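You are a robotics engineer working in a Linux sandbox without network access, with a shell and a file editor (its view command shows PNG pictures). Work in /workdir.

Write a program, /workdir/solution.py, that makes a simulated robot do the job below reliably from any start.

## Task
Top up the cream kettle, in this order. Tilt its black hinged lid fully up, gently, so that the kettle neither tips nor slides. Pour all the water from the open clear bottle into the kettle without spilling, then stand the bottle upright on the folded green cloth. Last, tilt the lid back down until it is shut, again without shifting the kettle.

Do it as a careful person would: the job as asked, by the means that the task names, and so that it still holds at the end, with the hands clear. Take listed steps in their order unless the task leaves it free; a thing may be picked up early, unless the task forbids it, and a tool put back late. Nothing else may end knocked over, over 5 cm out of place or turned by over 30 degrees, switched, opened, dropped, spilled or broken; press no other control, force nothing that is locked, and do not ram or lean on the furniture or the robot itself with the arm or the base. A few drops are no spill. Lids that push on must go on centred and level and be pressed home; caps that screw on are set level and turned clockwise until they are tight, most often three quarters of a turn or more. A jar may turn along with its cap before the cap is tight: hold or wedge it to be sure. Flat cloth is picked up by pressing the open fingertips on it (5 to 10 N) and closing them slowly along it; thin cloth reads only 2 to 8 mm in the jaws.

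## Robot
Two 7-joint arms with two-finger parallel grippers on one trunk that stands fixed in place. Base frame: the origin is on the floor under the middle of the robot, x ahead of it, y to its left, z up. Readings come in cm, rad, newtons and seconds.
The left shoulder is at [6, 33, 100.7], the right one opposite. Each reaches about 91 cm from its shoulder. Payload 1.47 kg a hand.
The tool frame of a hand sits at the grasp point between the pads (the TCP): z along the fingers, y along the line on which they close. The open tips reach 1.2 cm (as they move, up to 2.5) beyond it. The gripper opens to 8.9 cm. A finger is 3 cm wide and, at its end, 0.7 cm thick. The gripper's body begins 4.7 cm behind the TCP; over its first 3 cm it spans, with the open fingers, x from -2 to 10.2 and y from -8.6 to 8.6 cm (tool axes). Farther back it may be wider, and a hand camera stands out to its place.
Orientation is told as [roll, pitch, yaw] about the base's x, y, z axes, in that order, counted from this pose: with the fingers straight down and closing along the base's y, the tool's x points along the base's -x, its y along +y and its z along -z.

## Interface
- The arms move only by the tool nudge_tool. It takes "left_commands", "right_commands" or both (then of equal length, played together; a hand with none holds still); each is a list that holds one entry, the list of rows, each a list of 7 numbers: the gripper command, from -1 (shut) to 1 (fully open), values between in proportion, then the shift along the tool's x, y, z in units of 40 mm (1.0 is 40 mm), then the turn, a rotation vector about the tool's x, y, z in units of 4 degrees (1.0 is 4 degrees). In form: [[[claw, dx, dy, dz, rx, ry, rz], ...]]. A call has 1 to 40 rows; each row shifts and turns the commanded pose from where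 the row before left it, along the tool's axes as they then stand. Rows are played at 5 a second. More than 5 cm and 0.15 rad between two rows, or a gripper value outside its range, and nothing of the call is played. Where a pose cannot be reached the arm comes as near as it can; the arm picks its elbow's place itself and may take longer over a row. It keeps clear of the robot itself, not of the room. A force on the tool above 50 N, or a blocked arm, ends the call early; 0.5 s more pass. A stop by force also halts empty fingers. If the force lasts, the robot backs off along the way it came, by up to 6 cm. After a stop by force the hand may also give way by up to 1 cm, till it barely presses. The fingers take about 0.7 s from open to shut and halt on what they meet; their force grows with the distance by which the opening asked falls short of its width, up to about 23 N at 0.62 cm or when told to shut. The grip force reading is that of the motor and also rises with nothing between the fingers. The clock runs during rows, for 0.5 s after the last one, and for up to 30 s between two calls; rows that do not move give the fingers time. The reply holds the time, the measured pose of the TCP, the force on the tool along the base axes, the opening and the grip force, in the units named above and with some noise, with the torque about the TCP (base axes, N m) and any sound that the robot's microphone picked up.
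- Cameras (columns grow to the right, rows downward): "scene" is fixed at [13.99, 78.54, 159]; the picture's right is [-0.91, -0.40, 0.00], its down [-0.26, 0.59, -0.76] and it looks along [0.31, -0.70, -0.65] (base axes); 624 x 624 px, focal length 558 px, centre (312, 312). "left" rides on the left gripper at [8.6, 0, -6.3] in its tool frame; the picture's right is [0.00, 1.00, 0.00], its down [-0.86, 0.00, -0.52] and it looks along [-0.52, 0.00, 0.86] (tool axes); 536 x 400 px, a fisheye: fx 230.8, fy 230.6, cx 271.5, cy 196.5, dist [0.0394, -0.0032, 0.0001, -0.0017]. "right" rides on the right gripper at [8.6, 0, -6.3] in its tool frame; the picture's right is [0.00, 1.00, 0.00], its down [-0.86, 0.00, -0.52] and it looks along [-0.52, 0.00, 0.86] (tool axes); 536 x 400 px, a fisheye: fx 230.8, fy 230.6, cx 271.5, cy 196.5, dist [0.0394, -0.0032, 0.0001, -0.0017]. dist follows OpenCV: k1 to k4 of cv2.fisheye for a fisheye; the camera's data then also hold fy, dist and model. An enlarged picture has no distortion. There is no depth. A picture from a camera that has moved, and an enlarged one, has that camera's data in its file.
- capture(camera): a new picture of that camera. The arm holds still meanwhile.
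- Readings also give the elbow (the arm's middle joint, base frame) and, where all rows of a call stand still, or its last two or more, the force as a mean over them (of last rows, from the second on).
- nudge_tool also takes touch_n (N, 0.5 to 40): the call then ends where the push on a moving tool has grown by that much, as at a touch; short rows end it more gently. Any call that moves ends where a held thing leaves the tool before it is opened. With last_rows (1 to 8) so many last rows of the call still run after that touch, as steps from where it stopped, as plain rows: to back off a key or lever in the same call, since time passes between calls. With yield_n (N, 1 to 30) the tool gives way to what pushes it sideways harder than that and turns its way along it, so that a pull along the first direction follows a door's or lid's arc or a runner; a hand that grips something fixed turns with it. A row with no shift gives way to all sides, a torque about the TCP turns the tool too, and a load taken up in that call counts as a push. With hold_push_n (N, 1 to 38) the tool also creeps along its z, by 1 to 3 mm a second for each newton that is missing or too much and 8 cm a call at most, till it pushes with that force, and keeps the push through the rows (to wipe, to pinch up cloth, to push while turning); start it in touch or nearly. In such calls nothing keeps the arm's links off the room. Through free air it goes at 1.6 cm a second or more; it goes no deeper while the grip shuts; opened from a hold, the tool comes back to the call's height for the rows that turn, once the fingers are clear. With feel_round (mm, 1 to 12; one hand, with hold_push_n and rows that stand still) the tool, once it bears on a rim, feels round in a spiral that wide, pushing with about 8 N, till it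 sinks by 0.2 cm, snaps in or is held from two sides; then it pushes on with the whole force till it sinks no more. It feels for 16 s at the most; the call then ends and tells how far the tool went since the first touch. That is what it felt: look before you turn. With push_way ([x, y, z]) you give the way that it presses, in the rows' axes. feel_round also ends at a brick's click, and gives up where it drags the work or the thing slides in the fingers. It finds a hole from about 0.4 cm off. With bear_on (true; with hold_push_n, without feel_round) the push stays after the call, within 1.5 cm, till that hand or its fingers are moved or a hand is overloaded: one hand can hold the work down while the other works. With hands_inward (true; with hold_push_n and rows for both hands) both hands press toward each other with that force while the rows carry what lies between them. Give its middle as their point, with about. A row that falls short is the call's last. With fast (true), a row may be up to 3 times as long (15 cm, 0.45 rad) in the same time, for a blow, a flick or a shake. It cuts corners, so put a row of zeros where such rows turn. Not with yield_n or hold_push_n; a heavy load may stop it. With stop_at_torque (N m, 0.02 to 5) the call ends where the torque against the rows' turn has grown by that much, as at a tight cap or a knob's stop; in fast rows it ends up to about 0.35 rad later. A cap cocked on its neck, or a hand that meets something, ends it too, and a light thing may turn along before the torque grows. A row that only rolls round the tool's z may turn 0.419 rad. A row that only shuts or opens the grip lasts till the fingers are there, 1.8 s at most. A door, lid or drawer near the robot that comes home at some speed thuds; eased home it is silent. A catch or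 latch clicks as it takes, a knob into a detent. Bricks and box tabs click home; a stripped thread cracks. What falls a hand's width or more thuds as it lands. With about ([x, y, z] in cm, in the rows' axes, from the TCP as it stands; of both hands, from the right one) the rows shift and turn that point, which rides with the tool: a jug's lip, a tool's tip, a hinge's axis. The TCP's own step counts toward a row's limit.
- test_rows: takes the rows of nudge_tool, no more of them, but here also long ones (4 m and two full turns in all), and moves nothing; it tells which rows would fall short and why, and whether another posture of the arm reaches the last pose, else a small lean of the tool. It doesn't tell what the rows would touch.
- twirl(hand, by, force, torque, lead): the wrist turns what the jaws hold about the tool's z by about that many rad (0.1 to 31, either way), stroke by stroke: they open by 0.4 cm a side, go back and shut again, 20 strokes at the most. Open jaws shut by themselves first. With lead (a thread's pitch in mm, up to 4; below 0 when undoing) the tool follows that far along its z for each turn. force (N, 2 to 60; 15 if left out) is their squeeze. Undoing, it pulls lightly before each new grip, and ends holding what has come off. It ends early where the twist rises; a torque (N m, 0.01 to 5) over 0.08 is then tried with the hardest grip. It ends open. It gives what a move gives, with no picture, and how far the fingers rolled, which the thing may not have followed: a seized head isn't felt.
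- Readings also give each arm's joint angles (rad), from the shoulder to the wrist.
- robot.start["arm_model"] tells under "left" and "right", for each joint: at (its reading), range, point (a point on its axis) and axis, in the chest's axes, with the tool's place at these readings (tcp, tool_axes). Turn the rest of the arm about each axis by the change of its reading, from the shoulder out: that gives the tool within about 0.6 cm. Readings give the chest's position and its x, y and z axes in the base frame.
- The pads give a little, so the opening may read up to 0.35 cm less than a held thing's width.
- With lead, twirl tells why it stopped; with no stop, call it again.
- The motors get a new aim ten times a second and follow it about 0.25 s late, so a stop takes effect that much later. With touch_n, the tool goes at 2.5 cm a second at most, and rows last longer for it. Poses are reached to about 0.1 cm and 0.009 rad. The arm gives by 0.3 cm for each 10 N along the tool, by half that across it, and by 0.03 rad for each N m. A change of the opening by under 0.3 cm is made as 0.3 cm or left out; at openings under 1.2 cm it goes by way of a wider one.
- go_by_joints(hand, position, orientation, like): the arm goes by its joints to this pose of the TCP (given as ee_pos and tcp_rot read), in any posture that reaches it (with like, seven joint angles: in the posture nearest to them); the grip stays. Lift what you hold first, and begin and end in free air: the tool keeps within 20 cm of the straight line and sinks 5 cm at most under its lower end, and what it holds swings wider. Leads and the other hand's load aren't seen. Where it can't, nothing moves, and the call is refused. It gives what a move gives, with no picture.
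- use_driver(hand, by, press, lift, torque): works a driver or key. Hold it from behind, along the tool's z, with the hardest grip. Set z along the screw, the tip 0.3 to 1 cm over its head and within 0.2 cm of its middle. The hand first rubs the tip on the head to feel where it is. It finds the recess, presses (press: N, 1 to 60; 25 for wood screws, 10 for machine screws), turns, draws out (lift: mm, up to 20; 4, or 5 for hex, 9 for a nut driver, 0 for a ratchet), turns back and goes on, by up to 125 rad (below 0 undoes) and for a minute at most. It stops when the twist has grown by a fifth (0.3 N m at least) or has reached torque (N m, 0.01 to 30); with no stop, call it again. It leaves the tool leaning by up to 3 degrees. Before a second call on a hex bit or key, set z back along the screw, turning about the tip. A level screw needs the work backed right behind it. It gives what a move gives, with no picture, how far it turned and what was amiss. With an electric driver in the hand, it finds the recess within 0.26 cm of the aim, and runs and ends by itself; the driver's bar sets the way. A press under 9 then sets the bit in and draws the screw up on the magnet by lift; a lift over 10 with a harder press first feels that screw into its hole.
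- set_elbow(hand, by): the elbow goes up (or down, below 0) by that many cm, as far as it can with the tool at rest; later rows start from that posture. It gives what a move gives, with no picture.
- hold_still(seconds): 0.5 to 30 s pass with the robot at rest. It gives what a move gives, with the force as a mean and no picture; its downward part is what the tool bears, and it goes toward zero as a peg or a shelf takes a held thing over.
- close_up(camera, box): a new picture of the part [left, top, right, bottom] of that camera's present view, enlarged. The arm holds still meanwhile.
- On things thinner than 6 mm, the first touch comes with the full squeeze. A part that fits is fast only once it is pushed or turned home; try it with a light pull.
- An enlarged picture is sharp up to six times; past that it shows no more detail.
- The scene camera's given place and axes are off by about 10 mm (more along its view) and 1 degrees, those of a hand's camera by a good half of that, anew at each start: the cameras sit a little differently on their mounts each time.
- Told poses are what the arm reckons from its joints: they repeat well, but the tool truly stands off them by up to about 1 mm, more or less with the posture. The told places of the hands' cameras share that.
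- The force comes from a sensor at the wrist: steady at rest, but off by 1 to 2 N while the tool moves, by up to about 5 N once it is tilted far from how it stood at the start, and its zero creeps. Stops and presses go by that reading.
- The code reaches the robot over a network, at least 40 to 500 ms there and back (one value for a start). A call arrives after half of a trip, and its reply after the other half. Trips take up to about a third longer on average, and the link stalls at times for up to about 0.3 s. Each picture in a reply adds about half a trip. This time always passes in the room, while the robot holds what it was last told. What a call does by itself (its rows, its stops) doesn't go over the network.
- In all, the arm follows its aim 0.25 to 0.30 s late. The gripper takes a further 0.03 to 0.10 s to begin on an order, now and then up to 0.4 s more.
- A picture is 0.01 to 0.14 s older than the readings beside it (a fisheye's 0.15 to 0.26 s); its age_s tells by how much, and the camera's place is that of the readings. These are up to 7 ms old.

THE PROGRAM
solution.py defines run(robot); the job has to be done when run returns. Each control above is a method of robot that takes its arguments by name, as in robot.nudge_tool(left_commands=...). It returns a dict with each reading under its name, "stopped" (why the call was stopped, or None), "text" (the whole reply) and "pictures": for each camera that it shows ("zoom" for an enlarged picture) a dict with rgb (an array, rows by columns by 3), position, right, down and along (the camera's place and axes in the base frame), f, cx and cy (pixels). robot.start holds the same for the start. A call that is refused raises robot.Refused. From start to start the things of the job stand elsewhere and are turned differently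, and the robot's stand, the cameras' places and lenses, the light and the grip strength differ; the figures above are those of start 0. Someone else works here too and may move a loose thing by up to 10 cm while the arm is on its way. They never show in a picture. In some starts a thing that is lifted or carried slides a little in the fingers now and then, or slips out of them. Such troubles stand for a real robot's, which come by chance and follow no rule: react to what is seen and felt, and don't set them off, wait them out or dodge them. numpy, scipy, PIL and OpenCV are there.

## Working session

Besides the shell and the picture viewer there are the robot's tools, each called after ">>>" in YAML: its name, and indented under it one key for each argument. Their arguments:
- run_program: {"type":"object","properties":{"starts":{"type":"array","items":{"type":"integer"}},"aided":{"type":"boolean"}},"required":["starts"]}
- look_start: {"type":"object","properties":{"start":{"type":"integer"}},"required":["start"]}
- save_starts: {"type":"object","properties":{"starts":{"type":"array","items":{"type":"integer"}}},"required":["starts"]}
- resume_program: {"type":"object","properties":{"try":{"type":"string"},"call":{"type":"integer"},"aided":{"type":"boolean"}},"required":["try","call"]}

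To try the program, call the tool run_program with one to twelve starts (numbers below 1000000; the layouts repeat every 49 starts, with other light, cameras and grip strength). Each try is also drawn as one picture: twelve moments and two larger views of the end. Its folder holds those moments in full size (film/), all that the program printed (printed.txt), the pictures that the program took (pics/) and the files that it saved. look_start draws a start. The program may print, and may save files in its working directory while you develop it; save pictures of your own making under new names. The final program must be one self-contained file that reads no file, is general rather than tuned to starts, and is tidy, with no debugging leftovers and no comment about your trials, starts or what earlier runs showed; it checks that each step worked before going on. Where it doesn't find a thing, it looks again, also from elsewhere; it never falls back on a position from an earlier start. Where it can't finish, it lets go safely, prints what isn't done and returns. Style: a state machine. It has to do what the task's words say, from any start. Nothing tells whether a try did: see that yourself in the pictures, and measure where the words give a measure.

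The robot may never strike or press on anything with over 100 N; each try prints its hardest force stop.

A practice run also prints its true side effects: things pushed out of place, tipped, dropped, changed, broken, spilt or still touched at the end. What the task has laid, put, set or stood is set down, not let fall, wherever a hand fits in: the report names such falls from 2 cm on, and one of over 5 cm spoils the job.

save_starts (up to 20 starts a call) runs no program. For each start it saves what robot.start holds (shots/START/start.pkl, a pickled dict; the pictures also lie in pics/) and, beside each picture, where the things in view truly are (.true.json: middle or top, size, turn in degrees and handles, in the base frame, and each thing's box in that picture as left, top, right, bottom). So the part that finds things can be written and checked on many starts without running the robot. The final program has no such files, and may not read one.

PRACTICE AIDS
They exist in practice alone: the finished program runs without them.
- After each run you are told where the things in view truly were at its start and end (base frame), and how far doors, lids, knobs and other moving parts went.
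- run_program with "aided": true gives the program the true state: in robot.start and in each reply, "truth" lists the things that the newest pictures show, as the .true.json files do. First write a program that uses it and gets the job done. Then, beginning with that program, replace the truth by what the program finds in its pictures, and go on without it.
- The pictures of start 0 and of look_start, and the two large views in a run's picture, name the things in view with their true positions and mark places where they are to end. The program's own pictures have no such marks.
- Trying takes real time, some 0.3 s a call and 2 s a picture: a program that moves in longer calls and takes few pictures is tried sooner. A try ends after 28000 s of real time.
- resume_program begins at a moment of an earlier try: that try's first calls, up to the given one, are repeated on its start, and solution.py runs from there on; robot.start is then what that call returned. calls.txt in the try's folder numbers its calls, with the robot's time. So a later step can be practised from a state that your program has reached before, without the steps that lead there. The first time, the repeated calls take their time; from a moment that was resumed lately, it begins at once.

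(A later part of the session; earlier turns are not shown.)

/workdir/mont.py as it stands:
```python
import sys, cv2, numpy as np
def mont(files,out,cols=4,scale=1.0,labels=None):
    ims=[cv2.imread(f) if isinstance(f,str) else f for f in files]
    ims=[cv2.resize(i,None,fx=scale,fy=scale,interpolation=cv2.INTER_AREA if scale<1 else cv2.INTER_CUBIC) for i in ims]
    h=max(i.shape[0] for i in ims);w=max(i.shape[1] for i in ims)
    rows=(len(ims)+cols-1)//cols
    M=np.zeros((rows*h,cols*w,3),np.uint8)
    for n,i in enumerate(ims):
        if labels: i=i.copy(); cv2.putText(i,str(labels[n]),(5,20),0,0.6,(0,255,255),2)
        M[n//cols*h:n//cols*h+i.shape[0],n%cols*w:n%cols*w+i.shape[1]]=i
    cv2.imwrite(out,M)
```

View /workdir/view/s1.png

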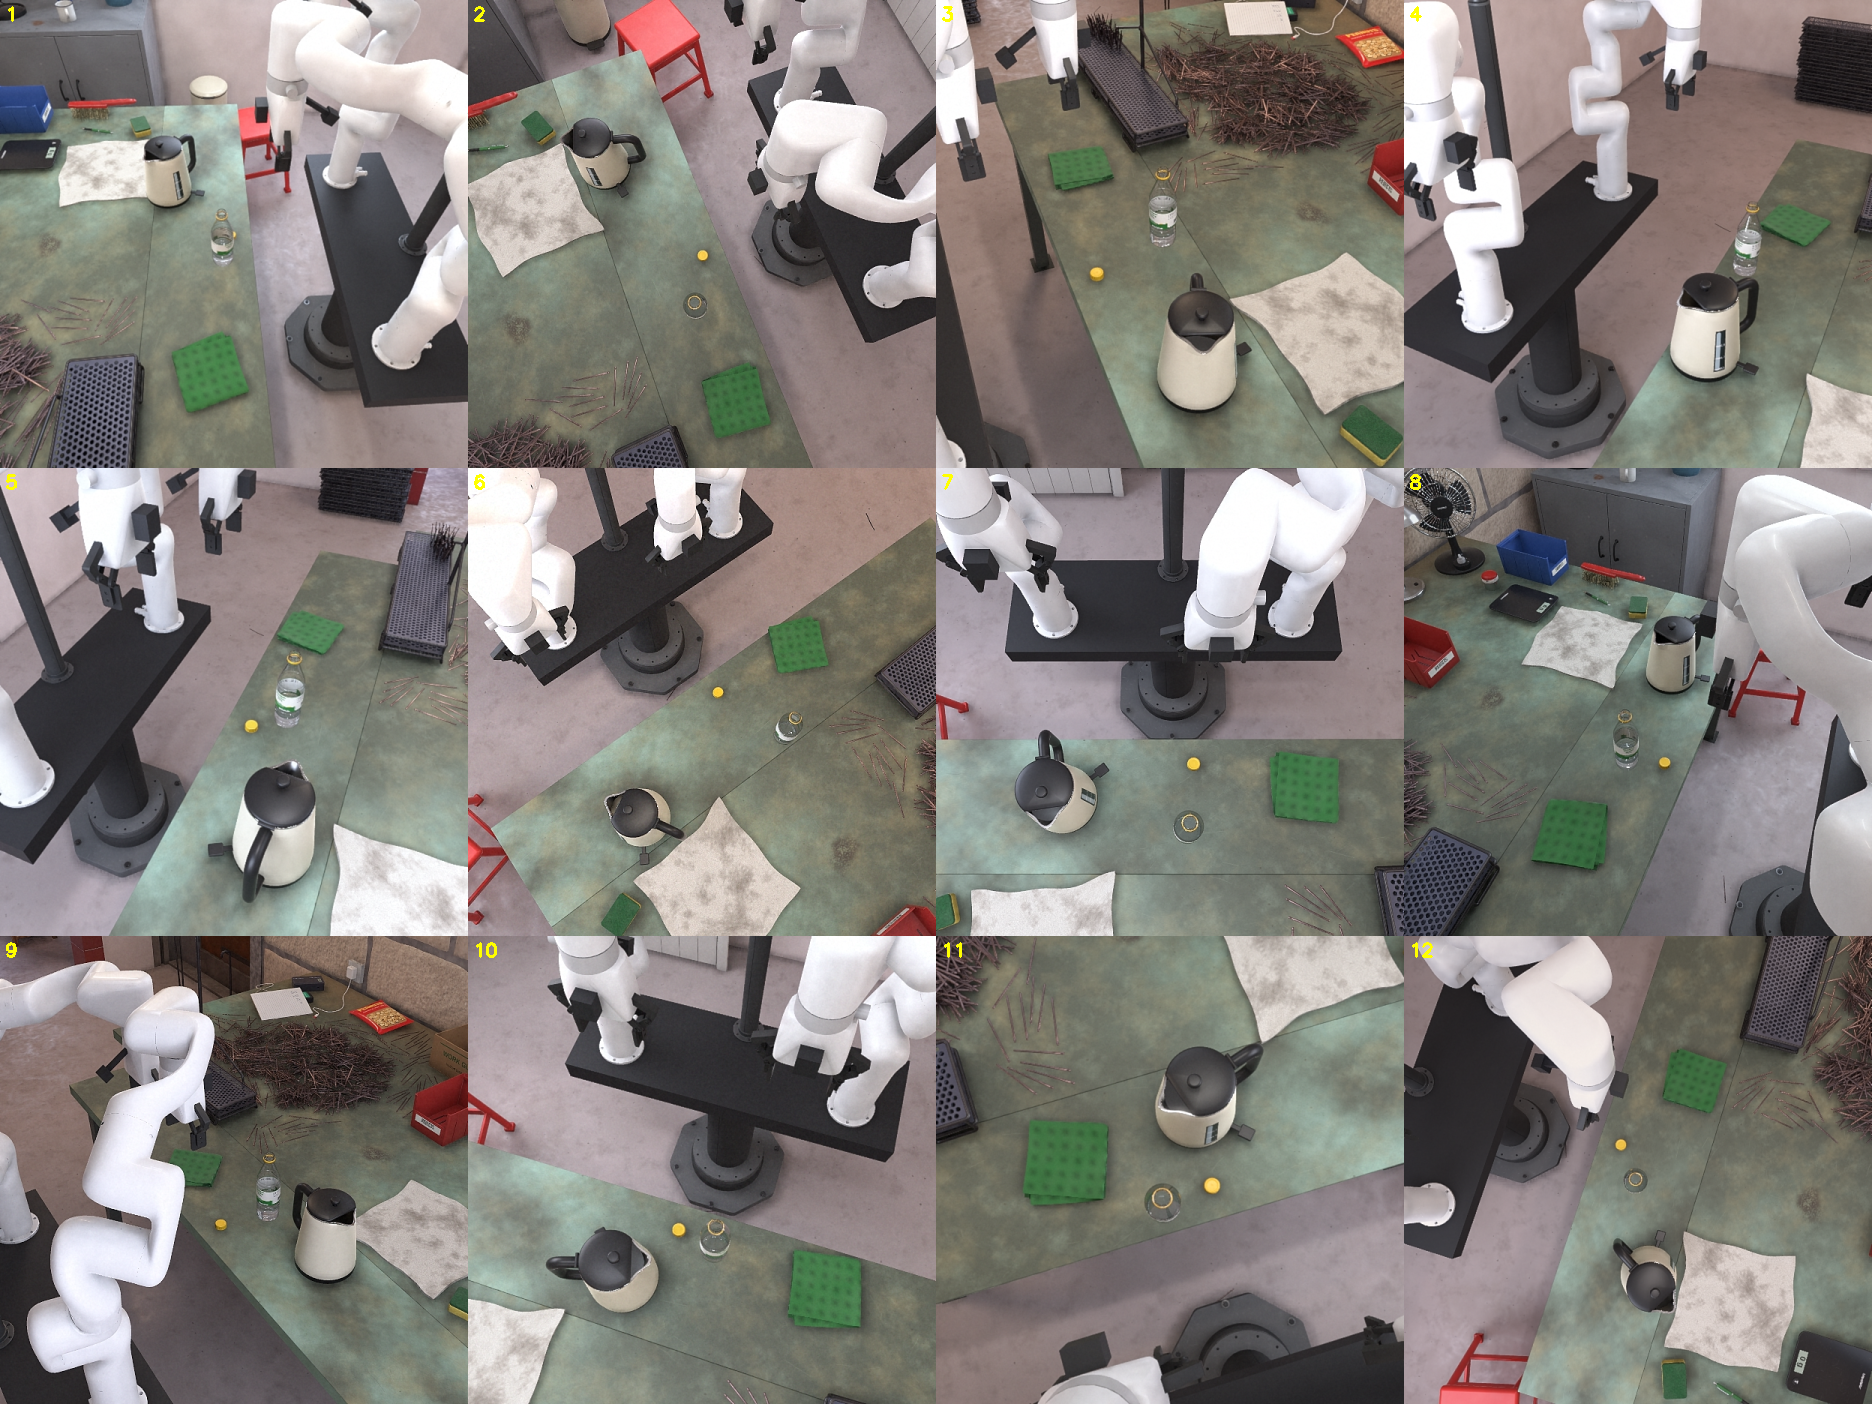

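View /workdir/view/l1.png

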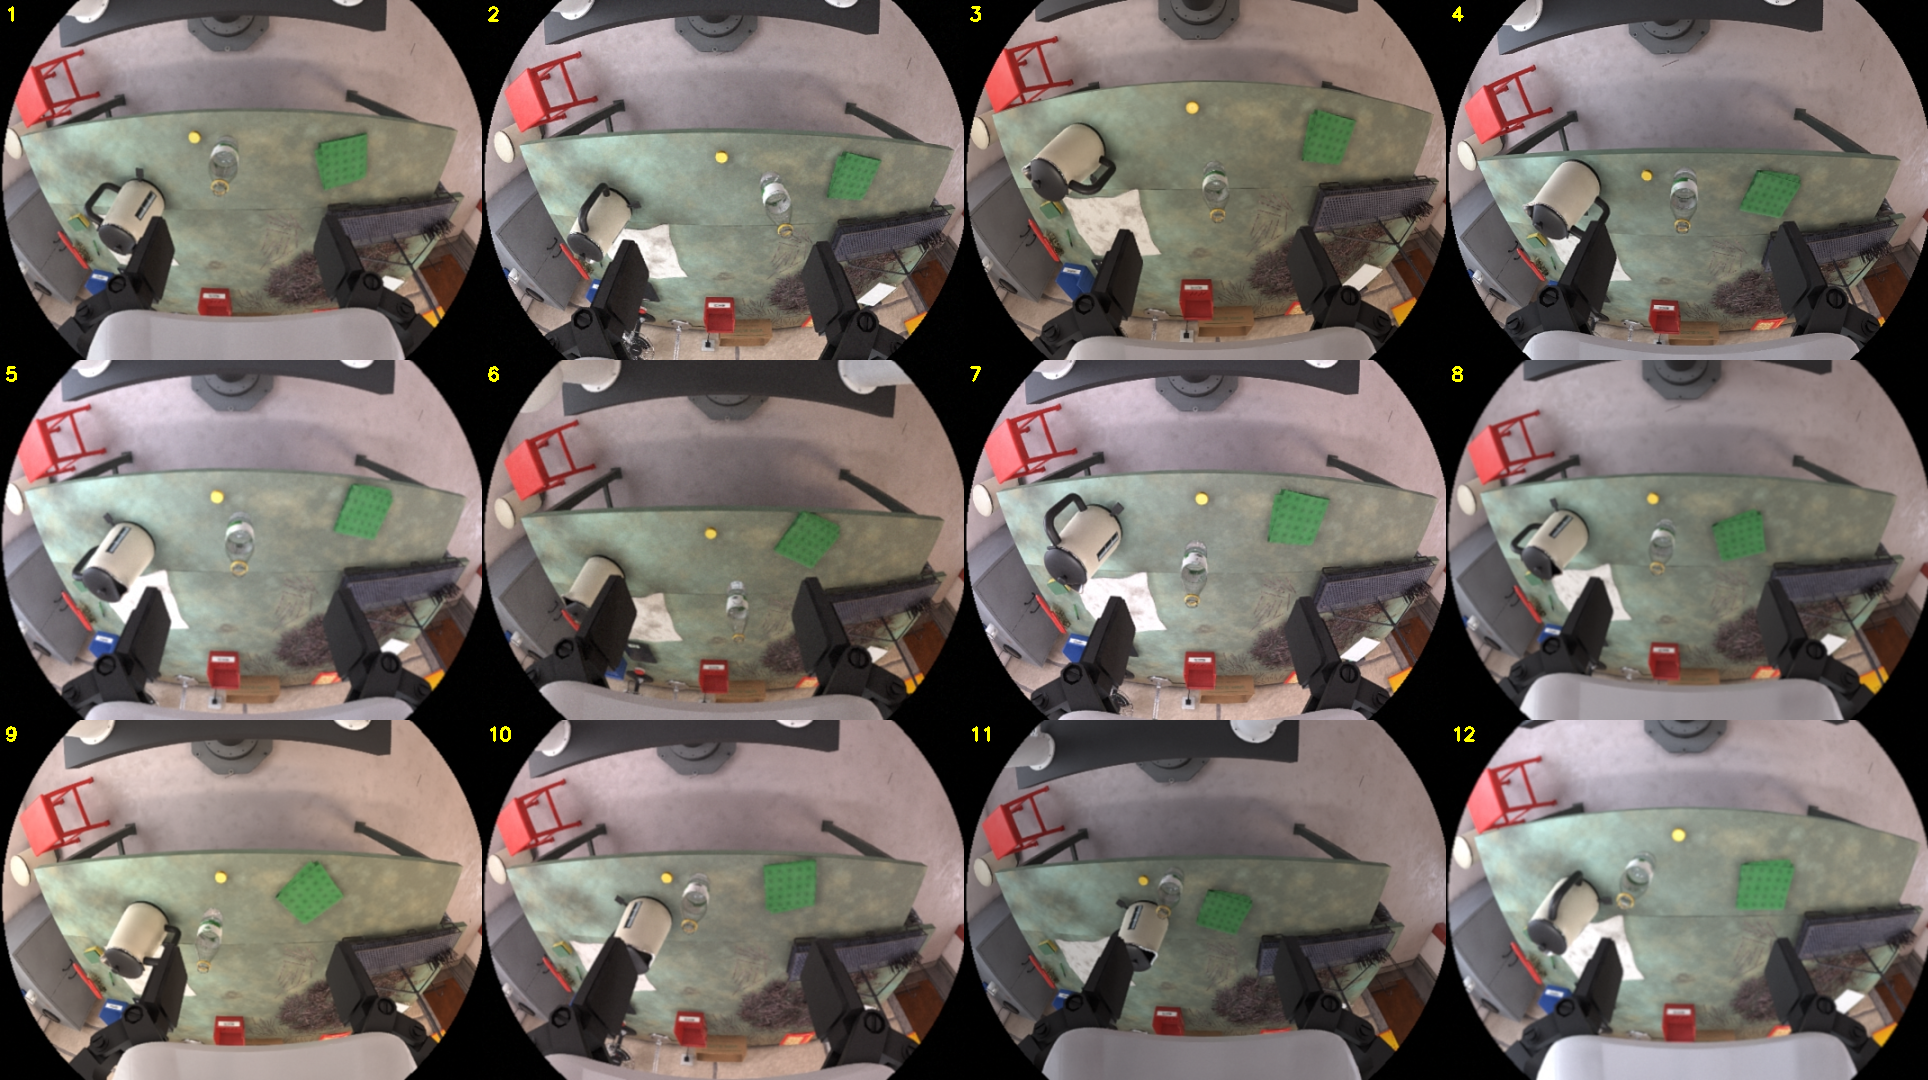

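```bash
cd /workdir; cat > lib0.py <<'E'
import numpy as np, pickle
from scipy.spatial.transform import Rotation as Rot
R0=np.diag([-1.,1,-1])
def rot(v): return Rot.from_rotvec(v).as_matrix()
def rv(R): return Rot.from_matrix(R).as_rotvec()
def unit(v): v=np.asarray(v,float); return v/np.linalg.norm(v)
def rpy2R(r): return Rot.from_euler('xyz',r).as_matrix()@R0
def R2rpy(R): return Rot.from_matrix(R@R0.T).as_euler('xyz')
def frame(z,x):
    z=unit(z); x=unit(np.asarray(x,float)-z*np.dot(x,z)); return np.column_stack([x,np.cross(z,x),z])
class Bot:
    def __init__(s,robot):
        s.r=robot; s.last=robot.start; s.grip={'left':1.,'right':1.}; s.n=0
    def pose(s,h): return np.array(s.last[h+'_ee_pos']),rpy2R(s.last[h+'_tcp_rot'])
    def take(s,rep):
        s.last=rep; return rep
    def rows(s,h,poses,step=3.5,turn=0.12):
        p,R=s.pose(h); rows=[]
        for P,Q in poses:
            w=rv(R.T@Q); n=int(max(1,np.ceil(np.linalg.norm(P-p)/step),np.ceil(np.linalg.norm(w)/turn)))
            d=(P-p)/n
            for i in range(n):
                rows.append([s.grip[h],*(R.T@d/4),*(w/n/np.radians(4))]); R=R@rot(w/n)
            p=np.array(P,float)
        return [[float(x) for x in r] for r in rows]
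    def move(s,h,poses,step=3.5,turn=0.12,**kw):
        rows=s.rows(h,poses,step,turn)
        for i in range(0,len(rows),40):
            rep=s.take(s.r.nudge_tool(**{h+'_commands':[rows[i:i+40]]},**kw))
            if rep['stopped']: print('STOP',rep['stopped']); break
        return rep
    def setgrip(s,h,g,n=1):
        s.grip[h]=g
        return s.take(s.r.nudge_tool(**{h+'_commands':[[[g,0,0,0,0,0,0]]*n]}))
E
cat > solution.py <<'E'
import sys; sys.path.insert(0,'/workdir')
from lib0 import *
import time
def run(robot):
    b=Bot(robot)
    T={t['name']:t for t in robot.start['truth']}
    print(T)
    knob=np.array(T['kettle lid']['handles'][0])
    R=frame([0,0,-1],[-1,0,0])
    t=time.time()
    rep=b.move('right',[(knob+[-8,0,20],R)])
    print(time.time()-t, rep['text'], list(rep['pictures']), [k for k in rep])
    rep=robot.capture(camera='right'); print(rep['text'],[k for k in rep])
    rep=robot.close_up(camera='right',box=[170,100,370,300]); print(rep['text'],{k:(v if k!='rgb' else v.shape) for k,v in rep['pictures']['zoom'].items()})
    rep=robot.close_up(camera='scene',box=[210,185,330,305]); print(rep['text'],{k:(v if k!='rgb' else v.shape) for k,v in rep['pictures']['zoom'].items()})
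    rep=robot.close_up(camera='scene',box=[240,295,345,400])
    # side view
    R=frame([1,0.45,0.0],[0,0,1])
    rep=b.move('right',[(knob+[-20,-9,10],frame([1,0.45,-1.0],[0,0,1])),(knob+[-16,-7,-6],R)])
    print(rep['text'])
    rep=robot.close_up(camera='right',box=[170,10,370,210])
    rep=robot.close_up(camera='right',box=[120,0,420,300])
    print(robot.test_rows(right_commands=[[[1,0,0,20,0,0,0]]]))
    print([m for m in dir(robot) if not m.startswith('_')])
E
```

```text
(no output)
```

>>> run_program:
  starts: [0]
  aided: true

```text
start 0: the program ran to its end; ended at 6 s after 9 calls; force stops 0; side effects: none; picture: runs/004_start0/film.png
truly, at the start (base frame, cm): kettle lid middle [69.1, -16.2, 96.0], turned to -0.0 degrees (shut 0.0, open 82.0); water bottle middle [48.3, 10.7, 86.6], turned -123.0 degrees; kettle middle [68.0, -13.8, 85.9], turned 116.0 degrees; folded cleaning cloth middle [49.7, 36.2, 77.0], turned -25.0 degrees
truly, at the end (base frame, cm): kettle lid middle [69.1, -16.2, 96.0], turned to -0.0 degrees (shut 0.0, open 82.0); water bottle middle [48.3, 10.7, 86.6], turned -123.0 degrees; kettle middle [68.0, -13.8, 85.9], turned 116.0 degrees; folded cleaning cloth middle [49.7, 36.2, 77.0], turned -25.0 degrees; kettle switch middle [75.8, -7.6, 78.3], turned to 0.0 degrees (shut 0.0, open 14.0)
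truly, parts that move: kettle lid turns from 0 (shut) to 82 (open) degrees: -0 at the start, -0 to -0 on the way, -0 at the end; kettle switch turns from 0 (shut) to 14 (open) degrees: 0 at the start, 0 to 0 on the way, 0 at the end
mes; it has an f, cx and cy of its own {'position': array([ 51.19, -19.56, 125.08]), 'right': array([ 0.0013,  1.    , -0.002 ]), 'down': array([ 8.548e-01, -1.000e-04,  5.191e-01]), 'along': array([ 0.5191, -0.0023, -0.8548]), 'f': 545.9, 'cx': 272.4, 'cy': 257.3, 'age_s': 0.218, 'rgb': (536, 536, 3)}
5.20 times; it has an f, cx and cy of its own {'position': array([ 13.99,  78.54, 159.  ]), 'right': array([-0.9145, -0.4046,  0.    ]), 'down': array([-0.2629,  0.5942, -0.7601]), 'along': array([ 0.3075, -0.6951, -0.6498]), 'f': 2901.5, 'cx': 530.4, 'cy': 660.4, 'age_s': 0.099, 'rgb': (624, 624, 3)}
time_s: 5.5
left_ee_pos: [36.74, 13.6, 120.6]
left_tcp_rot: [0.0, 0.0, 0.0]
left_contact_force: [-0.2, 0.1, -0.1]
left_moment: [-0.01, -0.02, 0.0]
left_opening: 8.88
left_finger_force: 0.0
left_joint angles: [1.114, -0.312, -0.41, 1.63, -0.127, 1.798, -2.449]
left_elbow: [5.9, 37.88, 130.11]
right_ee_pos: [59.34, -19.77, 118.23]
right_tcp_rot: [0.042, 0.014, -0.1]
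right_contact_force: [-0.1, 0.2, -0.4]
right_moment: [-0.03, -0.02, 0.0]
right_opening: 8.88
right_finger_force: 0.0
right_joint angles: [-2.459, -1.016, 0.974, 0.731, 1.632, 2.379, 3.058]
right_elbow: [26.91, -21.7, 118.7]
right hand out of reach, approached as far as the arm can: row 2 (row 2: joint 7 at its end (1 is at the shoulder); short by 0.6 cm and 0.122 rad)
right joints allow a turn about the tool's z of: [0.0, -6.109]
chest position: [-0.01, 0.0, 100.71]
chest axes: [[1.0, 0.0001, 0.0], [-0.0001, 1.0, 0.0], [0.0, 0.0, 1.0]]
{'stopped': None, 'text': 'every row is in reach', 'every row is in reach': '', 'truth': [{'name': 'kettle lid', 'centre': [69.1, -16.2, 96.0], 'handles': [[69.8, -17.6, 98.4]], 'moves': 'turns', 'axis': [-0.9, -0.43, 0.0], 'pivot': [66.6, -10.9, 95.9], 'now': -0.0, 'shut_open': [0.0, 82.0]}, {'name': 'water bottle', 'centre': [48.3, 10.7, 86.6], 'size': [6.4, 6.4, 21.3], 'yaw': -123.0, 'tilt': 0, 'foot_top_z': [76.0, 97.3]}, {'name': 'kettle', 'centre': [68.0, -13.8, 85.9], 'size': [21.9, 15.6, 19.6], 'yaw': 116.0, 'tilt': 1, 'foot_top_z': [75.8, 96.0], 'handles': [[64.0, -5.3, 87.2]]}, {'name': 'folded cleaning cloth', 'centre': [49.7, 36.2, 77.0], 'size': [16.1, 16.8, 2.0], 'yaw': -25.0, 'tilt': 0, 'foot_top_z': [75.9, 78.1]}, {'name': 'kettle switch', 'centre': [75.8, -7.6, 78.3], 'handles': [[76.1, -7.2, 78.7]], 'moves': 'turns', 'axis': [-0.82, 0.57, -0.02], 'pivot': [73.6, -10.8, 78.3], 'now': 0.0, 'shut_open': [0.0, 14.0]}], 'pictures': {}}
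['Refused', 'start']
```

```bash
cd /workdir; ls -R runs/004_start0; cat runs/004_start0/printed.txt | cut -c1-600; cat runs/004_start0/calls.txt
```

```text
runs/004_start0:
calls.txt
film
film.png
pics
printed.txt
solution.py

runs/004_start0/film:
00_0s.png
01_0s.png
02_0s.png
03_5s.png
04_5s.png
05_5s.png
06_5s.png
07_5s.png
08_5s.png
09_6s.png
10_6s.png
11_6s.png

runs/004_start0/pics:
000_left.json
000_left.png
000_right.json
000_right.png
000_scene.json
000_scene.png
002_right.json
002_right.png
003_zoom.json
003_zoom.png
004_zoom.json
004_zoom.png
005_zoom.json
005_zoom.png
008_zoom.json
008_zoom.png
009_zoom.json
009_zoom.png
{'kettle lid': {'name': 'kettle lid', 'centre': [69.1, -16.2, 96.0], 'handles': [[69.8, -17.6, 98.4]], 'moves': 'turns', 'axis': [-0.9, -0.43, 0.0], 'pivot': [66.6, -10.9, 95.9], 'now': -0.0, 'shut_open': [0.0, 82.0]}, 'water bottle': {'name': 'water bottle', 'centre': [48.3, 10.7, 86.6], 'size': [6.4, 6.4, 21.3], 'yaw': -123.0, 'tilt': 0, 'foot_top_z': [76.0, 97.3]}, 'kettle': {'name': 'kettle', 'centre': [68.0, -13.8, 85.9], 'size': [21.9, 15.6, 19.6], 'yaw': 116.0, 'tilt': 1, 'foot_top_z': [75.8, 96.0], 'handles': [[64.0, -5.3, 87.2]]}, 'folded cleaning cloth': {'name': 'folded cleaning clo
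6.058119773864746 time_s: 4.0
left_ee_pos: [36.74, 13.63, 120.6]
left_tcp_rot: [0.0, 0.0, 0.0]
left_contact_force: [-0.2, 0.3, 0.0]
left_moment: [-0.04, -0.02, 0.0]
left_opening: 8.88
left_finger_force: 0.1
left_joint angles: [1.114, -0.312, -0.41, 1.63, -0.127, 1.799, -2.449]
left_elbow: [5.9, 37.88, 130.11]
right_ee_pos: [59.82, -19.53, 118.81]
right_tcp_rot: [-0.003, -0.002, -0.002]
right_contact_force: [-0.1, 0.0, -0.1]
right_moment: [0.0, -0.01, 0.0]
right_opening: 8.88
right_finger_force: 0.0
right_joint angles: [-2.45, -0.82, 1.525, 0.609, 1.107, 2.185, 3.054]
right_elbow: [25.7, -23.49, 120.89]
right hand out of reach, approached as far as the arm can: row 15 (row 15: joint 7 at its end (1 is at the shoulder); short by 2.9 cm and 0.0 rad)
right joints allow a turn about the tool's z of: [0.0, -6.283]
chest position: [-0.01, 0.0, 100.71]
chest axes: [[1.0, 0.0001, 0.0], [-0.0001, 1.0, 0.0], [0.0, 0.0, 1.0]] [] ['stopped', 'text', 'time_s', 'left_ee_pos', 'left_tcp_rot', 'left_contact_force', 'left_moment', 'left_opening', 'left_finger_force', 'left_joint angles', 'left_elbow', 'right_ee_pos', 'right_tcp_rot', 'right_contact_force', 'right_moment', 'right_opening', 'right_finger_force', 'right_joint angles', 'right_elbow', 'right hand out of reach, approached as far as the arm can', "right joints allow a turn about the tool's z of", 'chest position', 'chest axes', 'truth', 'pictures']
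taken ['stopped', 'text', 'taken', 'truth', 'pictures']
2.37 times; it has an f, cx and cy of its own {'position': array([ 51.19, -19.56, 125.08]), 'right': array([ 0.0013,  1.    , -0.002 ]), 'down': array([ 8.548e-01, -1.000e-04,  5.191e-01]), 'along': array([ 0.5191, -0.0023, -0.8548]), 'f': 545.9, 'cx': 272.4, 'cy': 257.3, 'age_s': 0.218, 'rgb': (536, 536, 3)}
5.20 times; it has an f, cx and cy of its own {'position': array([ 13.99,  78.54, 159.  ]), 'right': array([-0.9145, -0.4046,  0.    ]), 'down': array([-0.2629,  0.5942, -0.7601]), 'along': array([ 0.3075, -0.6951, -0.6498]), 'f': 2901.5, 'cx': 530.4, 'cy': 660.4, 'age_s': 0.099, 'rgb': (624, 624, 3)}
time_s: 5.5
left_ee_pos: [36.74, 13.6, 120.6]
left_tcp_rot: [0.0, 0.0, 0.0]
left_contact_force: [-0.2, 0.1, -0.1]
left_moment: [-0.01, -0.02, 0.0]
left_opening: 8.88
left_finger_force: 0.0
left_joint angles: [1.114, -0.312, -0.41, 1.63, -0.127, 1.798, -2.449]
left_elbow: [5.9, 37.88, 130.11]
right_ee_pos: [59.34, -19.77, 118.23]
right_tcp_rot: [0.042, 0.014, -0.1]
right_contact_force: [-0.1, 0.2, -0.4]
right_moment: [-0.03, -0.02, 0.0]
right_opening: 8.88
right_finger_force: 0.0
right_joint angles: [-2.459, -1.016, 0.974, 0.731, 1.632, 2.379, 3.058]
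right_elbow: [26.91, -21.7, 118.7]
right hand out of reach, approached as far as the arm can: row 2 (row 2: joint 7 at its end (1 is at the shoulder); short by 0.6 cm and 0.122 rad)
right joints allow a turn about the tool's z of: [0.0, -6.109]
chest position: [-0.01, 0.0, 100.71]
chest axes: [[1.0, 0.0001, 0.0], [-0.0001, 1.0, 0.0], [0.0, 0.0, 1.0]]
{'stopped': None, 'text': 'every row is in reach', 'every row is in reach': '', 'truth': [{'name': 'kettle lid', 'centre': [69.1, -16.2, 96.0], 'handles': [[69.8, -17.6, 98.4]], 'moves': 'turns', 'axis': [-0.9, -0.43, 0.0], 'pivot': [66.6, -10.9, 95.9], 'now': -0.0, 'shut_open': [0.0, 82.0]}, {'name': 'water bottle', 'centre': [48.3, 10.7, 86.6], 'size': [6.4, 6.4, 21.3], 'yaw': -123.0, 'tilt': 0, 'foot_top_z': [76.0, 97.3]}, {'name': 'kettle', 'centre': [68.0, -13.8, 85.9], 'size': [21.9, 15.6, 19.6], 'yaw': 116.0, 'tilt': 1, 'foot_top_z': [75.8, 96.0], 'handles': [[64.0, -5.3, 87.2]]}, {'nam
['Refused', 'start']
1 4.0 s nudge_tool
2 4.1 s capture
3 4.2 s close_up
4 4.3 s close_up
5 4.4 s close_up
6 5.5 s nudge_tool
7 5.6 s close_up
8 5.7 s close_up
9 5.8 s test_rows
```

View /workdir/runs/004_start0/film.png

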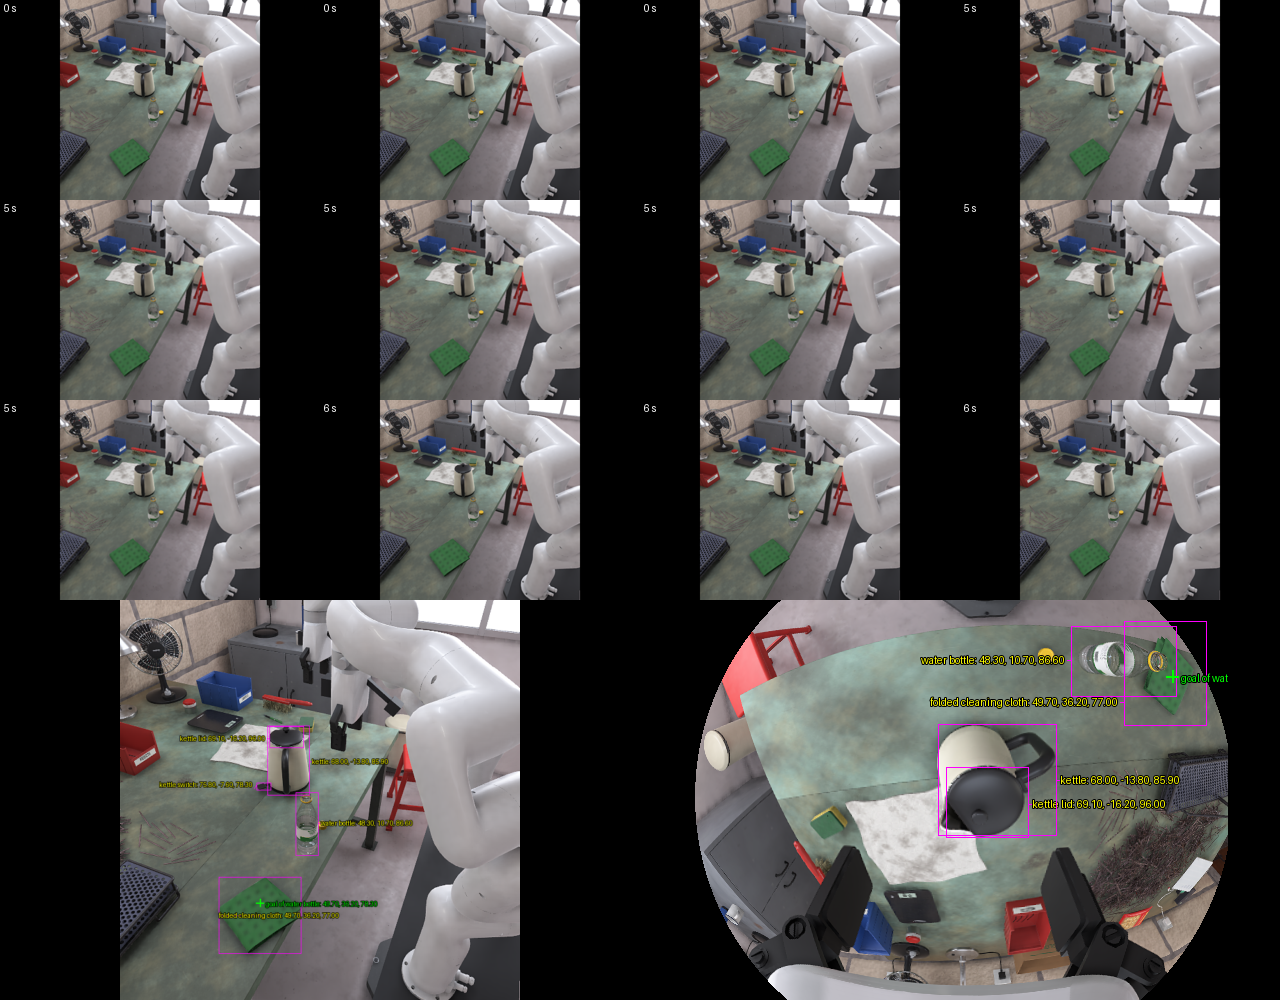

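```bash
cd /workdir; python3 -c "
from mont import *
mont([f'runs/004_start0/pics/00{s}_zoom.png' for s in (3,4,5)],'view/a.png',3,1)
"
```

```text
(no output)
```

View /workdir/view/a.png

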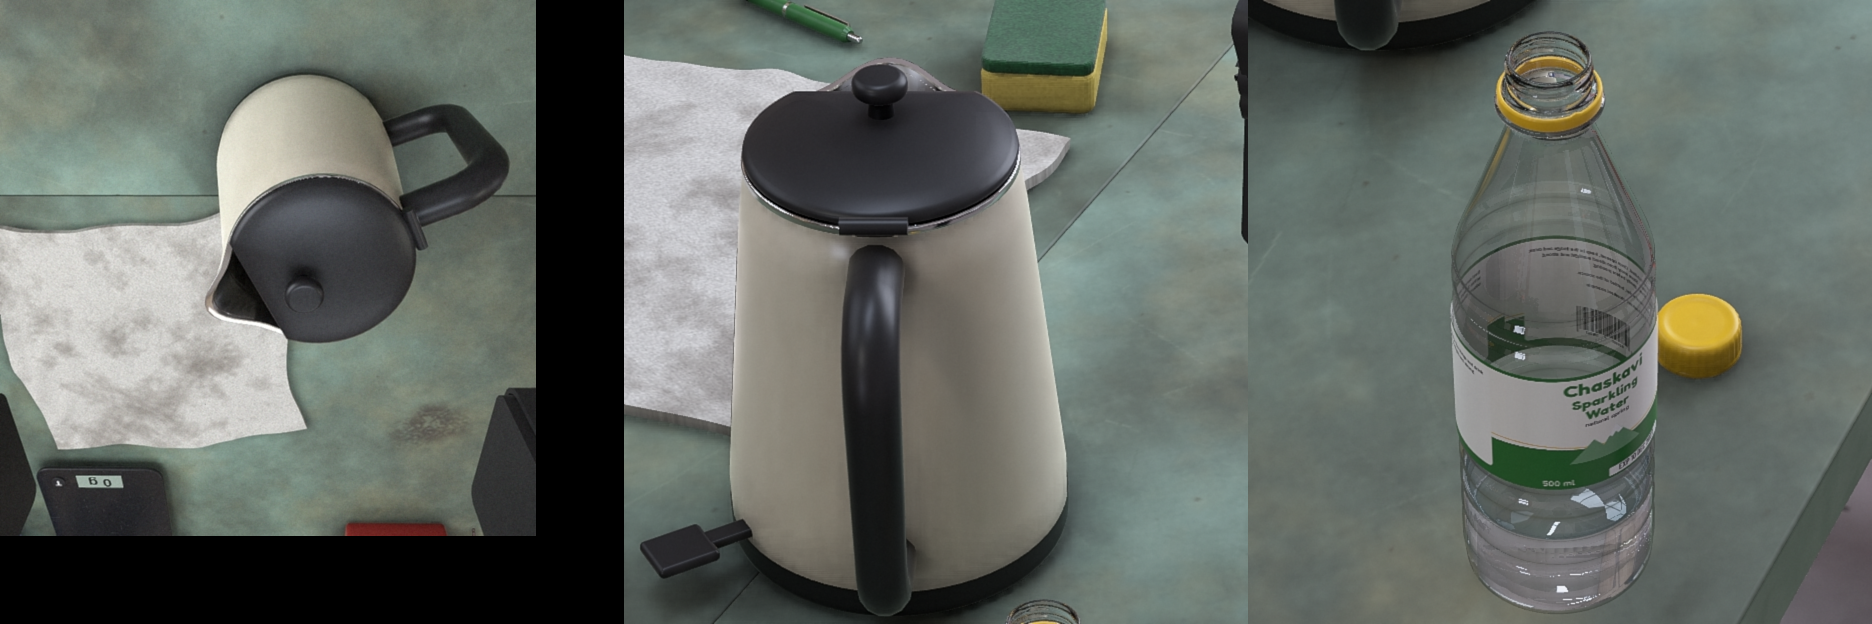

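```bash
cd /workdir; cat >> lib0.py <<'E'

def rodr(axis,ang):
    K=np.array([[0,-axis[2],axis[1]],[axis[2],0,-axis[0]],[-axis[1],axis[0],0]])
    return np.eye(3)+np.sin(ang)[:,None,None]*K+(1-np.cos(ang))[:,None,None]*(K@K)
class Arm:
    def __init__(s,m,chest):
        s.at=np.array(m['at']); s.lo,s.hi=np.array(m['range']).T
        s.pt=np.array(m['point'])+chest; s.ax=np.array([unit(a) for a in m['axis']])
        s.tcp=np.array(m['tcp'])+chest; s.R=Rot.from_matrix(np.array(m['tool_axes']).T).as_matrix()
    def fk(s,q):
        q=np.atleast_2d(q); n=len(q); R=np.tile(np.eye(3),(n,1,1)); t=np.zeros((n,3)); P=np.empty((n,7,3)); A=np.empty((n,7,3))
        for i in range(7):
            P[:,i]=R@s.pt[i]+t; A[:,i]=R@s.ax[i]
            R=R@rodr(s.ax[i],q[:,i]-s.at[i]); t=P[:,i]-R@s.pt[i]
        return R@s.tcp+t,R@s.R,P,A
    def ik(s,q,p,R,its=30,L=30.):
        q=np.array(np.atleast_2d(q),float)
        for k in range(its+1):
            p1,R1,P,A=s.fk(q)
            e=np.concatenate([(p-p1)/L,Rot.from_matrix(R@R1.transpose(0,2,1)).as_rotvec()],1)
            err=np.linalg.norm(e,axis=1)
            if k==its or err.max()<1e-4: break
            J=np.concatenate([np.cross(A,p1[:,None]-P)/L,A],2)
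            e=e*np.minimum(1,0.4/np.maximum(err,1e-9))[:,None]
            dq=(J@np.linalg.solve(J.transpose(0,2,1)@J+1e-3*np.eye(6),e[...,None]))[...,0]
            q=np.clip(q+dq,s.lo,s.hi)
        return q,err
def goto(b,arm,h,p,R,like):
    q,err=arm.ik(like,np.array(p,float),R,60)
    print('goto',h,np.round(p,1),q[0].round(2),err.round(4))
    rep=b.take(b.r.go_by_joints(hand=h,position=[float(x) for x in p],orientation=[float(x) for x in R2rpy(R)],like=[float(x) for x in q[0]]))
    print('  got',rep[h+'_joint angles'],rep[h+'_ee_pos'],rep['time_s'],rep['stopped'])
    return rep
E
cat > t.py <<'E'
from lib0 import *
d=pickle.load(open('shots/0/start.pkl','rb'))
for h in ('left','right'):
    a=Arm(d['arm_model'][h],np.array(d['chest position']))
    for q in ([0]*7,[0,0.3,0,1.2,0,0.9,0],[0,-0.3,0,1.2,0,0.9,0]):
        p,R,P,A=a.fk(q); print(h,q,p.round(1),'\n',R[0].round(2),'\n',P[0].round(1),'\n',A[0].round(2))
a=Arm(d['arm_model']['right'],np.array(d['chest position']))
print(a.fk([-2.459, -1.016, 0.974, 0.731, 1.632, 2.379, 3.058])[0])
E
python3 t.py
```

```text
left [0, 0, 0, 0, 0, 0, 0] [[ -4.1  33.  188.9]] 
 [[-1.  0. -0.]
 [-0. -1.  0.]
 [-0.  0.  1.]] 
 [[  6.   33.  100.7]
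 [  6.   33.  100.7]
 [  6.   33.  130. ]
 [ 11.2  33.  130. ]
 [  3.5  33.  164.3]
 [  3.5  33.  164.3]
 [ -4.1  33.  174. ]] 
 [[ 0.  0. -1.]
 [ 0.  1.  0.]
 [ 0. -0. -1.]
 [-0.  1.  0.]
 [ 0.  0. -1.]
 [-0.  1. -0.]
 [ 0. -0. -1.]]
left [0, 0.3, 0, 1.2, 0, 0.9, 0] [[ 75.6  33.  124.2]] 
 [[ 0.74  0.    0.68]
 [-0.   -1.    0.  ]
 [ 0.68 -0.   -0.74]] 
 [[  6.   33.  100.7]
 [  6.   33.  100.7]
 [ 14.6  33.  128.7]
 [ 19.7  33.  127.1]
 [ 53.3  33.  137.3]
 [ 53.3  33.  137.3]
 [ 65.4  33.  135.3]] 
 [[ 0.    0.   -1.  ]
 [ 0.    1.    0.  ]
 [-0.3  -0.   -0.96]
 [-0.    1.    0.  ]
 [-1.   -0.   -0.07]
 [-0.    1.    0.  ]
 [-0.68 -0.    0.74]]
left [0, -0.3, 0, 1.2, 0, 0.9, 0] [[ 50.1  33.  159.4]] 
 [[ 0.23  0.    0.97]
 [-0.   -1.    0.  ]
 [ 0.97 -0.   -0.23]] 
 [[  6.   33.  100.7]
 [  6.   33.  100.7]
 [ -2.7  33.  128.7]
 [  2.3  33.  130.3]
 [ 24.4  33.  157.6]
 [ 24.4  33.  157.6]
 [ 35.5  33.  162.8]] 
 [[ 0.    0.   -1.  ]
 [ 0.    1.    0.  ]
 [ 0.3  -0.   -0.96]
 [-0.    1.   -0.  ]
 [-0.78 -0.   -0.62]
 [-0.    1.    0.  ]
 [-0.97 -0.    0.23]]
right [0, 0, 0, 0, 0, 0, 0] [[ -4.1 -33.  188.9]] 
 [[-1.  0. -0.]
 [-0. -1.  0.]
 [-0.  0.  1.]] 
 [[  6.  -33.  100.7]
 [  6.  -33.  100.7]
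 [  6.  -33.  130. ]
 [ 11.2 -33.  130. ]
 [  3.5 -33.  164.3]
 [  3.5 -33.  164.3]
 [ -4.1 -33.  174. ]] 
 [[ 0.  0.  1.]
 [-0.  1.  0.]
 [-0.  0.  1.]
 [ 0.  1. -0.]
 [-0.  0.  1.]
 [ 0.  1. -0.]
 [-0.  0.  1.]]
right [0, 0.3, 0, 1.2, 0, 0.9, 0] [[ 75.6 -33.  124.2]] 
 [[ 0.74 -0.    0.68]
 [-0.   -1.   -0.  ]
 [ 0.68 -0.   -0.74]] 
 [[  6.  -33.  100.7]
 [  6.  -33.  100.7]
 [ 14.6 -33.  128.7]
 [ 19.7 -33.  127.1]
 [ 53.3 -33.  137.3]
 [ 53.3 -33.  137.3]
 [ 65.4 -33.  135.3]] 
 [[ 0.    0.    1.  ]
 [-0.    1.    0.  ]
 [ 0.3   0.    0.96]
 [ 0.    1.   -0.  ]
 [ 1.    0.    0.07]
 [-0.    1.   -0.  ]
 [ 0.68 -0.   -0.74]]
right [0, -0.3, 0, 1.2, 0, 0.9, 0] [[ 50.1 -33.  159.4]] 
 [[ 0.23 -0.    0.97]
 [-0.   -1.    0.  ]
 [ 0.97 -0.   -0.23]] 
 [[  6.  -33.  100.7]
 [  6.  -33.  100.7]
 [ -2.7 -33.  128.7]
 [  2.3 -33.  130.2]
 [ 24.4 -33.  157.6]
 [ 24.4 -33.  157.6]
 [ 35.5 -33.  162.8]] 
 [[ 0.    0.    1.  ]
 [-0.    1.    0.  ]
 [-0.3  -0.    0.96]
 [ 0.    1.   -0.  ]
 [ 0.78  0.    0.62]
 [-0.    1.   -0.  ]
 [ 0.97  0.   -0.23]]
[[ 59.32760591 -19.7007644  118.17995481]]
```

```bash
cd /workdir; cat >> lib0.py <<'E'
CAMP=np.array([8.6,0,-6.3]); CAMR=np.column_stack([[0,1,0],unit([-0.856,0,-0.517]),unit([-0.517,0,0.856])])
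def look_pose(eye,target,up):
    z=unit(np.array(target,float)-eye); d=-unit(np.array(up,float)-z*np.dot(up,z)); C=np.column_stack([np.cross(d,z),d,z])
    R=C@CAMR.T; return eye-R@CAMP,R
def proj(pic,X):
    C=np.column_stack([pic['right'],pic['down'],pic['along']]); v=(np.asarray(X,float)-pic['position'])@C
    if 'dist' not in pic: return np.stack([pic['cx']+pic['f']*v[...,0]/v[...,2],pic['cy']+pic['f']*v[...,1]/v[...,2]],-1)
    r=np.hypot(v[...,0],v[...,1])+1e-9; t=np.arctan2(r,v[...,2]); k=pic['dist']; d=t*(1+k[0]*t**2+k[1]*t**4+k[2]*t**6+k[3]*t**8)/r
    return np.stack([pic['cx']+pic['f']*v[...,0]*d,pic['cy']+pic['fy']*v[...,1]*d],-1)
def truth(rep): return {t['name']:t for t in rep['truth']}
def zoom(robot,h,X,half):
    pic=robot.capture(camera=h)['pictures'][h]; u=proj(pic,X)
    return robot.close_up(camera=h,box=[int(u[0]-half),int(u[1]-half),int(u[0]+half),int(u[1]+half)])
def brief(rep,h):
    T=truth(rep)
    print(rep['time_s'],rep[h+'_ee_pos'],'F',rep[h+'_contact_force'],'M',rep[h+'_moment'],'op',rep[h+'_opening'],rep[h+'_finger_force'],'lid',T['kettle lid']['now'],T['kettle lid']['handles'],T['kettle']['centre'],T['kettle']['yaw'],rep['stopped'],rep[h+'_joint angles'])
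E
cat > solution.py <<'E'
import sys; sys.path.insert(0,'/workdir')
from lib0 import *
def run(robot):
    b=Bot(robot); h='right'
    arm=Arm(robot.start['arm_model'][h],np.array(robot.start['chest position']))
    T=truth(robot.start); L=T['kettle lid']
    knob=np.array(L['handles'][0]); c=np.array(L['centre']); piv=np.array(L['pivot']); ax=unit(L['axis'])
    nat=[0,0.3,0,1.4,0,1.0,0]
    goto(b,arm,h,[42,-33,125],frame([0.3,0,-1],[1,0,0]),nat)
    p,R=look_pose(c+[-2,0,22],c,[1,0,0]); goto(b,arm,h,p,R,nat)
    zoom(robot,h,c,110)
    p,R=look_pose(c+[-25,0,1],c+[0,0,-8],[0,0,1]); goto(b,arm,h,p,R,nat)
    zoom(robot,h,c,75); zoom(robot,h,knob,40); zoom(robot,h,c+[0,0,-8],140)
    R=frame([0,0.15,-1],[0,1,0])
    goto(b,arm,h,knob-R[:,2]*8,R,nat)
    b.setgrip(h,0.0)
    zoom(robot,h,knob,80)
    brief(b.move(h,[(knob-R[:,2]*1.5,R)],step=1.0),h)
    zoom(robot,h,knob,80)
    brief(b.setgrip(h,-0.3),h)
    brief(b.setgrip(h,-1),h)
    zoom(robot,h,knob,80)
    p0,_=b.pose(h)
    for a in (10,20,30,40,50,60,70):
        k=piv+rot(ax*np.radians(a))@(knob-piv)
        print('want',a,k.round(1))
        brief(b.move(h,[(p0+k-knob,R)],step=0.5),h)
        brief(robot.hold_still(seconds=0.5),h)
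        if a in (30,70): zoom(robot,h,k,80); robot.capture(camera='scene')
        if a==30:
            brief(b.setgrip(h,-0.2),h);brief(robot.hold_still(seconds=2),h)
            if truth(b.last)['kettle lid']['now']<20: return
            brief(b.setgrip(h,-1),h)
    brief(b.setgrip(h,0),h);brief(robot.hold_still(seconds=2),h)
E
```

```text
(no output)
```

>>> run_program:
  starts: [9]
  aided: true

```text
start 9: the program ran to its end; ended at 43 s after 33 calls; force stops 0; side effects: kettle was pushed out of place; picture: runs/005_start9/film.png
truly, at the start (base frame, cm): kettle lid middle [68.3, -25.7, 95.9], turned to -0.0 degrees (shut 0.0, open 82.0); water bottle middle [66.5, -3.3, 86.6], turned -85.0 degrees; kettle middle [68.4, -22.9, 85.8], turned 89.0 degrees; folded cleaning cloth middle [58.8, 25.5, 77.0], turned -45.0 degrees
truly, at the end (base frame, cm): kettle lid middle [77.9, -28.1, 95.9], turned to -0.0 degrees (shut 0.0, open 82.0); water bottle middle [66.5, -3.3, 86.6], turned -85.0 degrees; kettle middle [77.0, -25.4, 85.8], turned 108.0 degrees; folded cleaning cloth middle [58.8, 25.5, 77.0], turned -45.0 degrees; kettle switch middle [85.4, -20.1, 78.2], turned to 0.0 degrees (shut 0.0, open 14.0); lid middle [53.0, 0.0, 76.6], turned -90.0 degrees; stained cotton rag middle [97.7, -33.4, 76.4], its own corners [[80.1, -18.5, 76.8], [81.8, -49.1, 76.5], [114.4, -48.0, 76.4], [110.3, -15.5, 76.3]], 96% lying open
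truly, parts that move: kettle lid turns from 0 (shut) to 82 (open) degrees: -0 at the start, -0 to -0 on the way, -0 at the end; kettle switch turns from 0 (shut) to 14 (open) degrees: -0 at the start, -0 to -0 on the way, 0 at the end
[0.8225]
  got [-1.201, 0.988, 0.997, 2.841, 2.646, 1.723, 2.281] [51.12, -25.7, 89.72] 11.3 None
goto right [ 68.4 -28.5 106.1] [-0.12  0.6   0.24  0.96  0.02  1.58 -1.49] [0.]
  got [-0.145, 0.599, 0.281, 0.972, -0.007, 1.573, -1.485] [68.42, -28.46, 106.06] 19.6 None
24.5 [68.39, -27.62, 99.71] F [0.2, -0.2, -0.1] M [0.04, 0.01, 0.0] op 4.44 0.1 lid -0.0 [[78.4, -29.6, 98.2]] [77.0, -25.4, 85.8] 108.0 None [-0.154, 0.564, 0.281, 1.211, -0.005, 1.375, -1.485]
26.8 [68.39, -27.59, 99.63] F [0.3, -0.1, -0.3] M [0.01, 0.04, 0.0] op 3.16 0.0 lid -0.0 [[78.4, -29.6, 98.2]] [77.0, -25.4, 85.8] 108.0 None [-0.154, 0.562, 0.281, 1.215, -0.005, 1.372, -1.485]
28.0 [68.39, -27.59, 99.63] F [0.3, 0.0, -0.2] M [0.0, 0.03, 0.01] op 0.0 23.2 lid -0.0 [[78.4, -29.6, 98.2]] [77.0, -25.4, 85.8] 108.0 None [-0.154, 0.562, 0.281, 1.215, -0.005, 1.372, -1.485]
want 10 [ 68.4 -26.8  99.4]
30.5 [68.4, -27.03, 100.94] F [0.0, -0.1, -0.4] M [0.02, -0.02, 0.0] op 0.0 22.6 lid -0.0 [[78.4, -29.6, 98.2]] [77.0, -25.4, 85.8] 108.0 None [-0.141, 0.567, 0.283, 1.169, -0.007, 1.41, -1.471]
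31.8 [68.41, -27.03, 100.92] F [0.1, 0.0, -0.2] M [0.01, 0.0, 0.0] op 0.0 22.7 lid -0.0 [[78.4, -29.6, 98.2]] [77.0, -25.4, 85.8] 108.0 None [-0.141, 0.567, 0.283, 1.169, -0.007, 1.41, -1.471]
want 20 [ 68.4 -26.1 100.6]
33.3 [68.39, -26.4, 101.89] F [0.0, -0.2, -0.6] M [0.03, 0.01, -0.01] op 0.0 22.7 lid -0.0 [[78.4, -29.6, 98.2]] [77.0, -25.4, 85.8] 108.0 None [-0.134, 0.567, 0.288, 1.145, -0.003, 1.429, -1.463]
34.6 [68.39, -26.37, 101.97] F [-0.1, -0.1, -0.5] M [0.02, -0.02, -0.01] op 0.0 22.8 lid -0.0 [[78.4, -29.6, 98.2]] [77.0, -25.4, 85.8] 108.0 None [-0.134, 0.567, 0.288, 1.145, -0.003, 1.431, -1.463]
want 30 [ 68.4 -25.2 101.6]
36.1 [68.4, -25.43, 103.05] F [0.3, -0.2, -0.3] M [0.03, 0.04, 0.01] op 0.0 22.8 lid -0.0 [[78.4, -29.6, 98.2]] [77.0, -25.4, 85.8] 108.0 None [-0.115, 0.576, 0.29, 1.098, -0.007, 1.464, -1.443]
37.4 [68.43, -25.44, 103.17] F [0.2, -0.1, -0.5] M [0.02, 0.02, 0.0] op 0.0 22.9 lid -0.0 [[78.4, -29.6, 98.2]] [77.0, -25.4, 85.8] 108.0 None [-0.115, 0.578, 0.29, 1.094, -0.007, 1.468, -1.443]
40.4 [68.43, -25.44, 103.18] F [0.1, -0.2, -0.6] M [0.03, 0.02, 0.0] op 3.6 0.1 lid -0.0 [[78.4, -29.6, 98.2]] [77.0, -25.4, 85.8] 108.0 None [-0.115, 0.578, 0.29, 1.094, -0.007, 1.468, -1.443]
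43.2 [68.43, -25.44, 103.18] F [0.2, 0.0, -0.6] M [0.0, 0.04, 0.0] op 3.6 0.1 lid -0.0 [[78.4, -29.6, 98.2]] [77.0, -25.4, 85.8] 108.0 None [-0.115, 0.578, 0.29, 1.094, -0.007, 1.468, -1.443]
```

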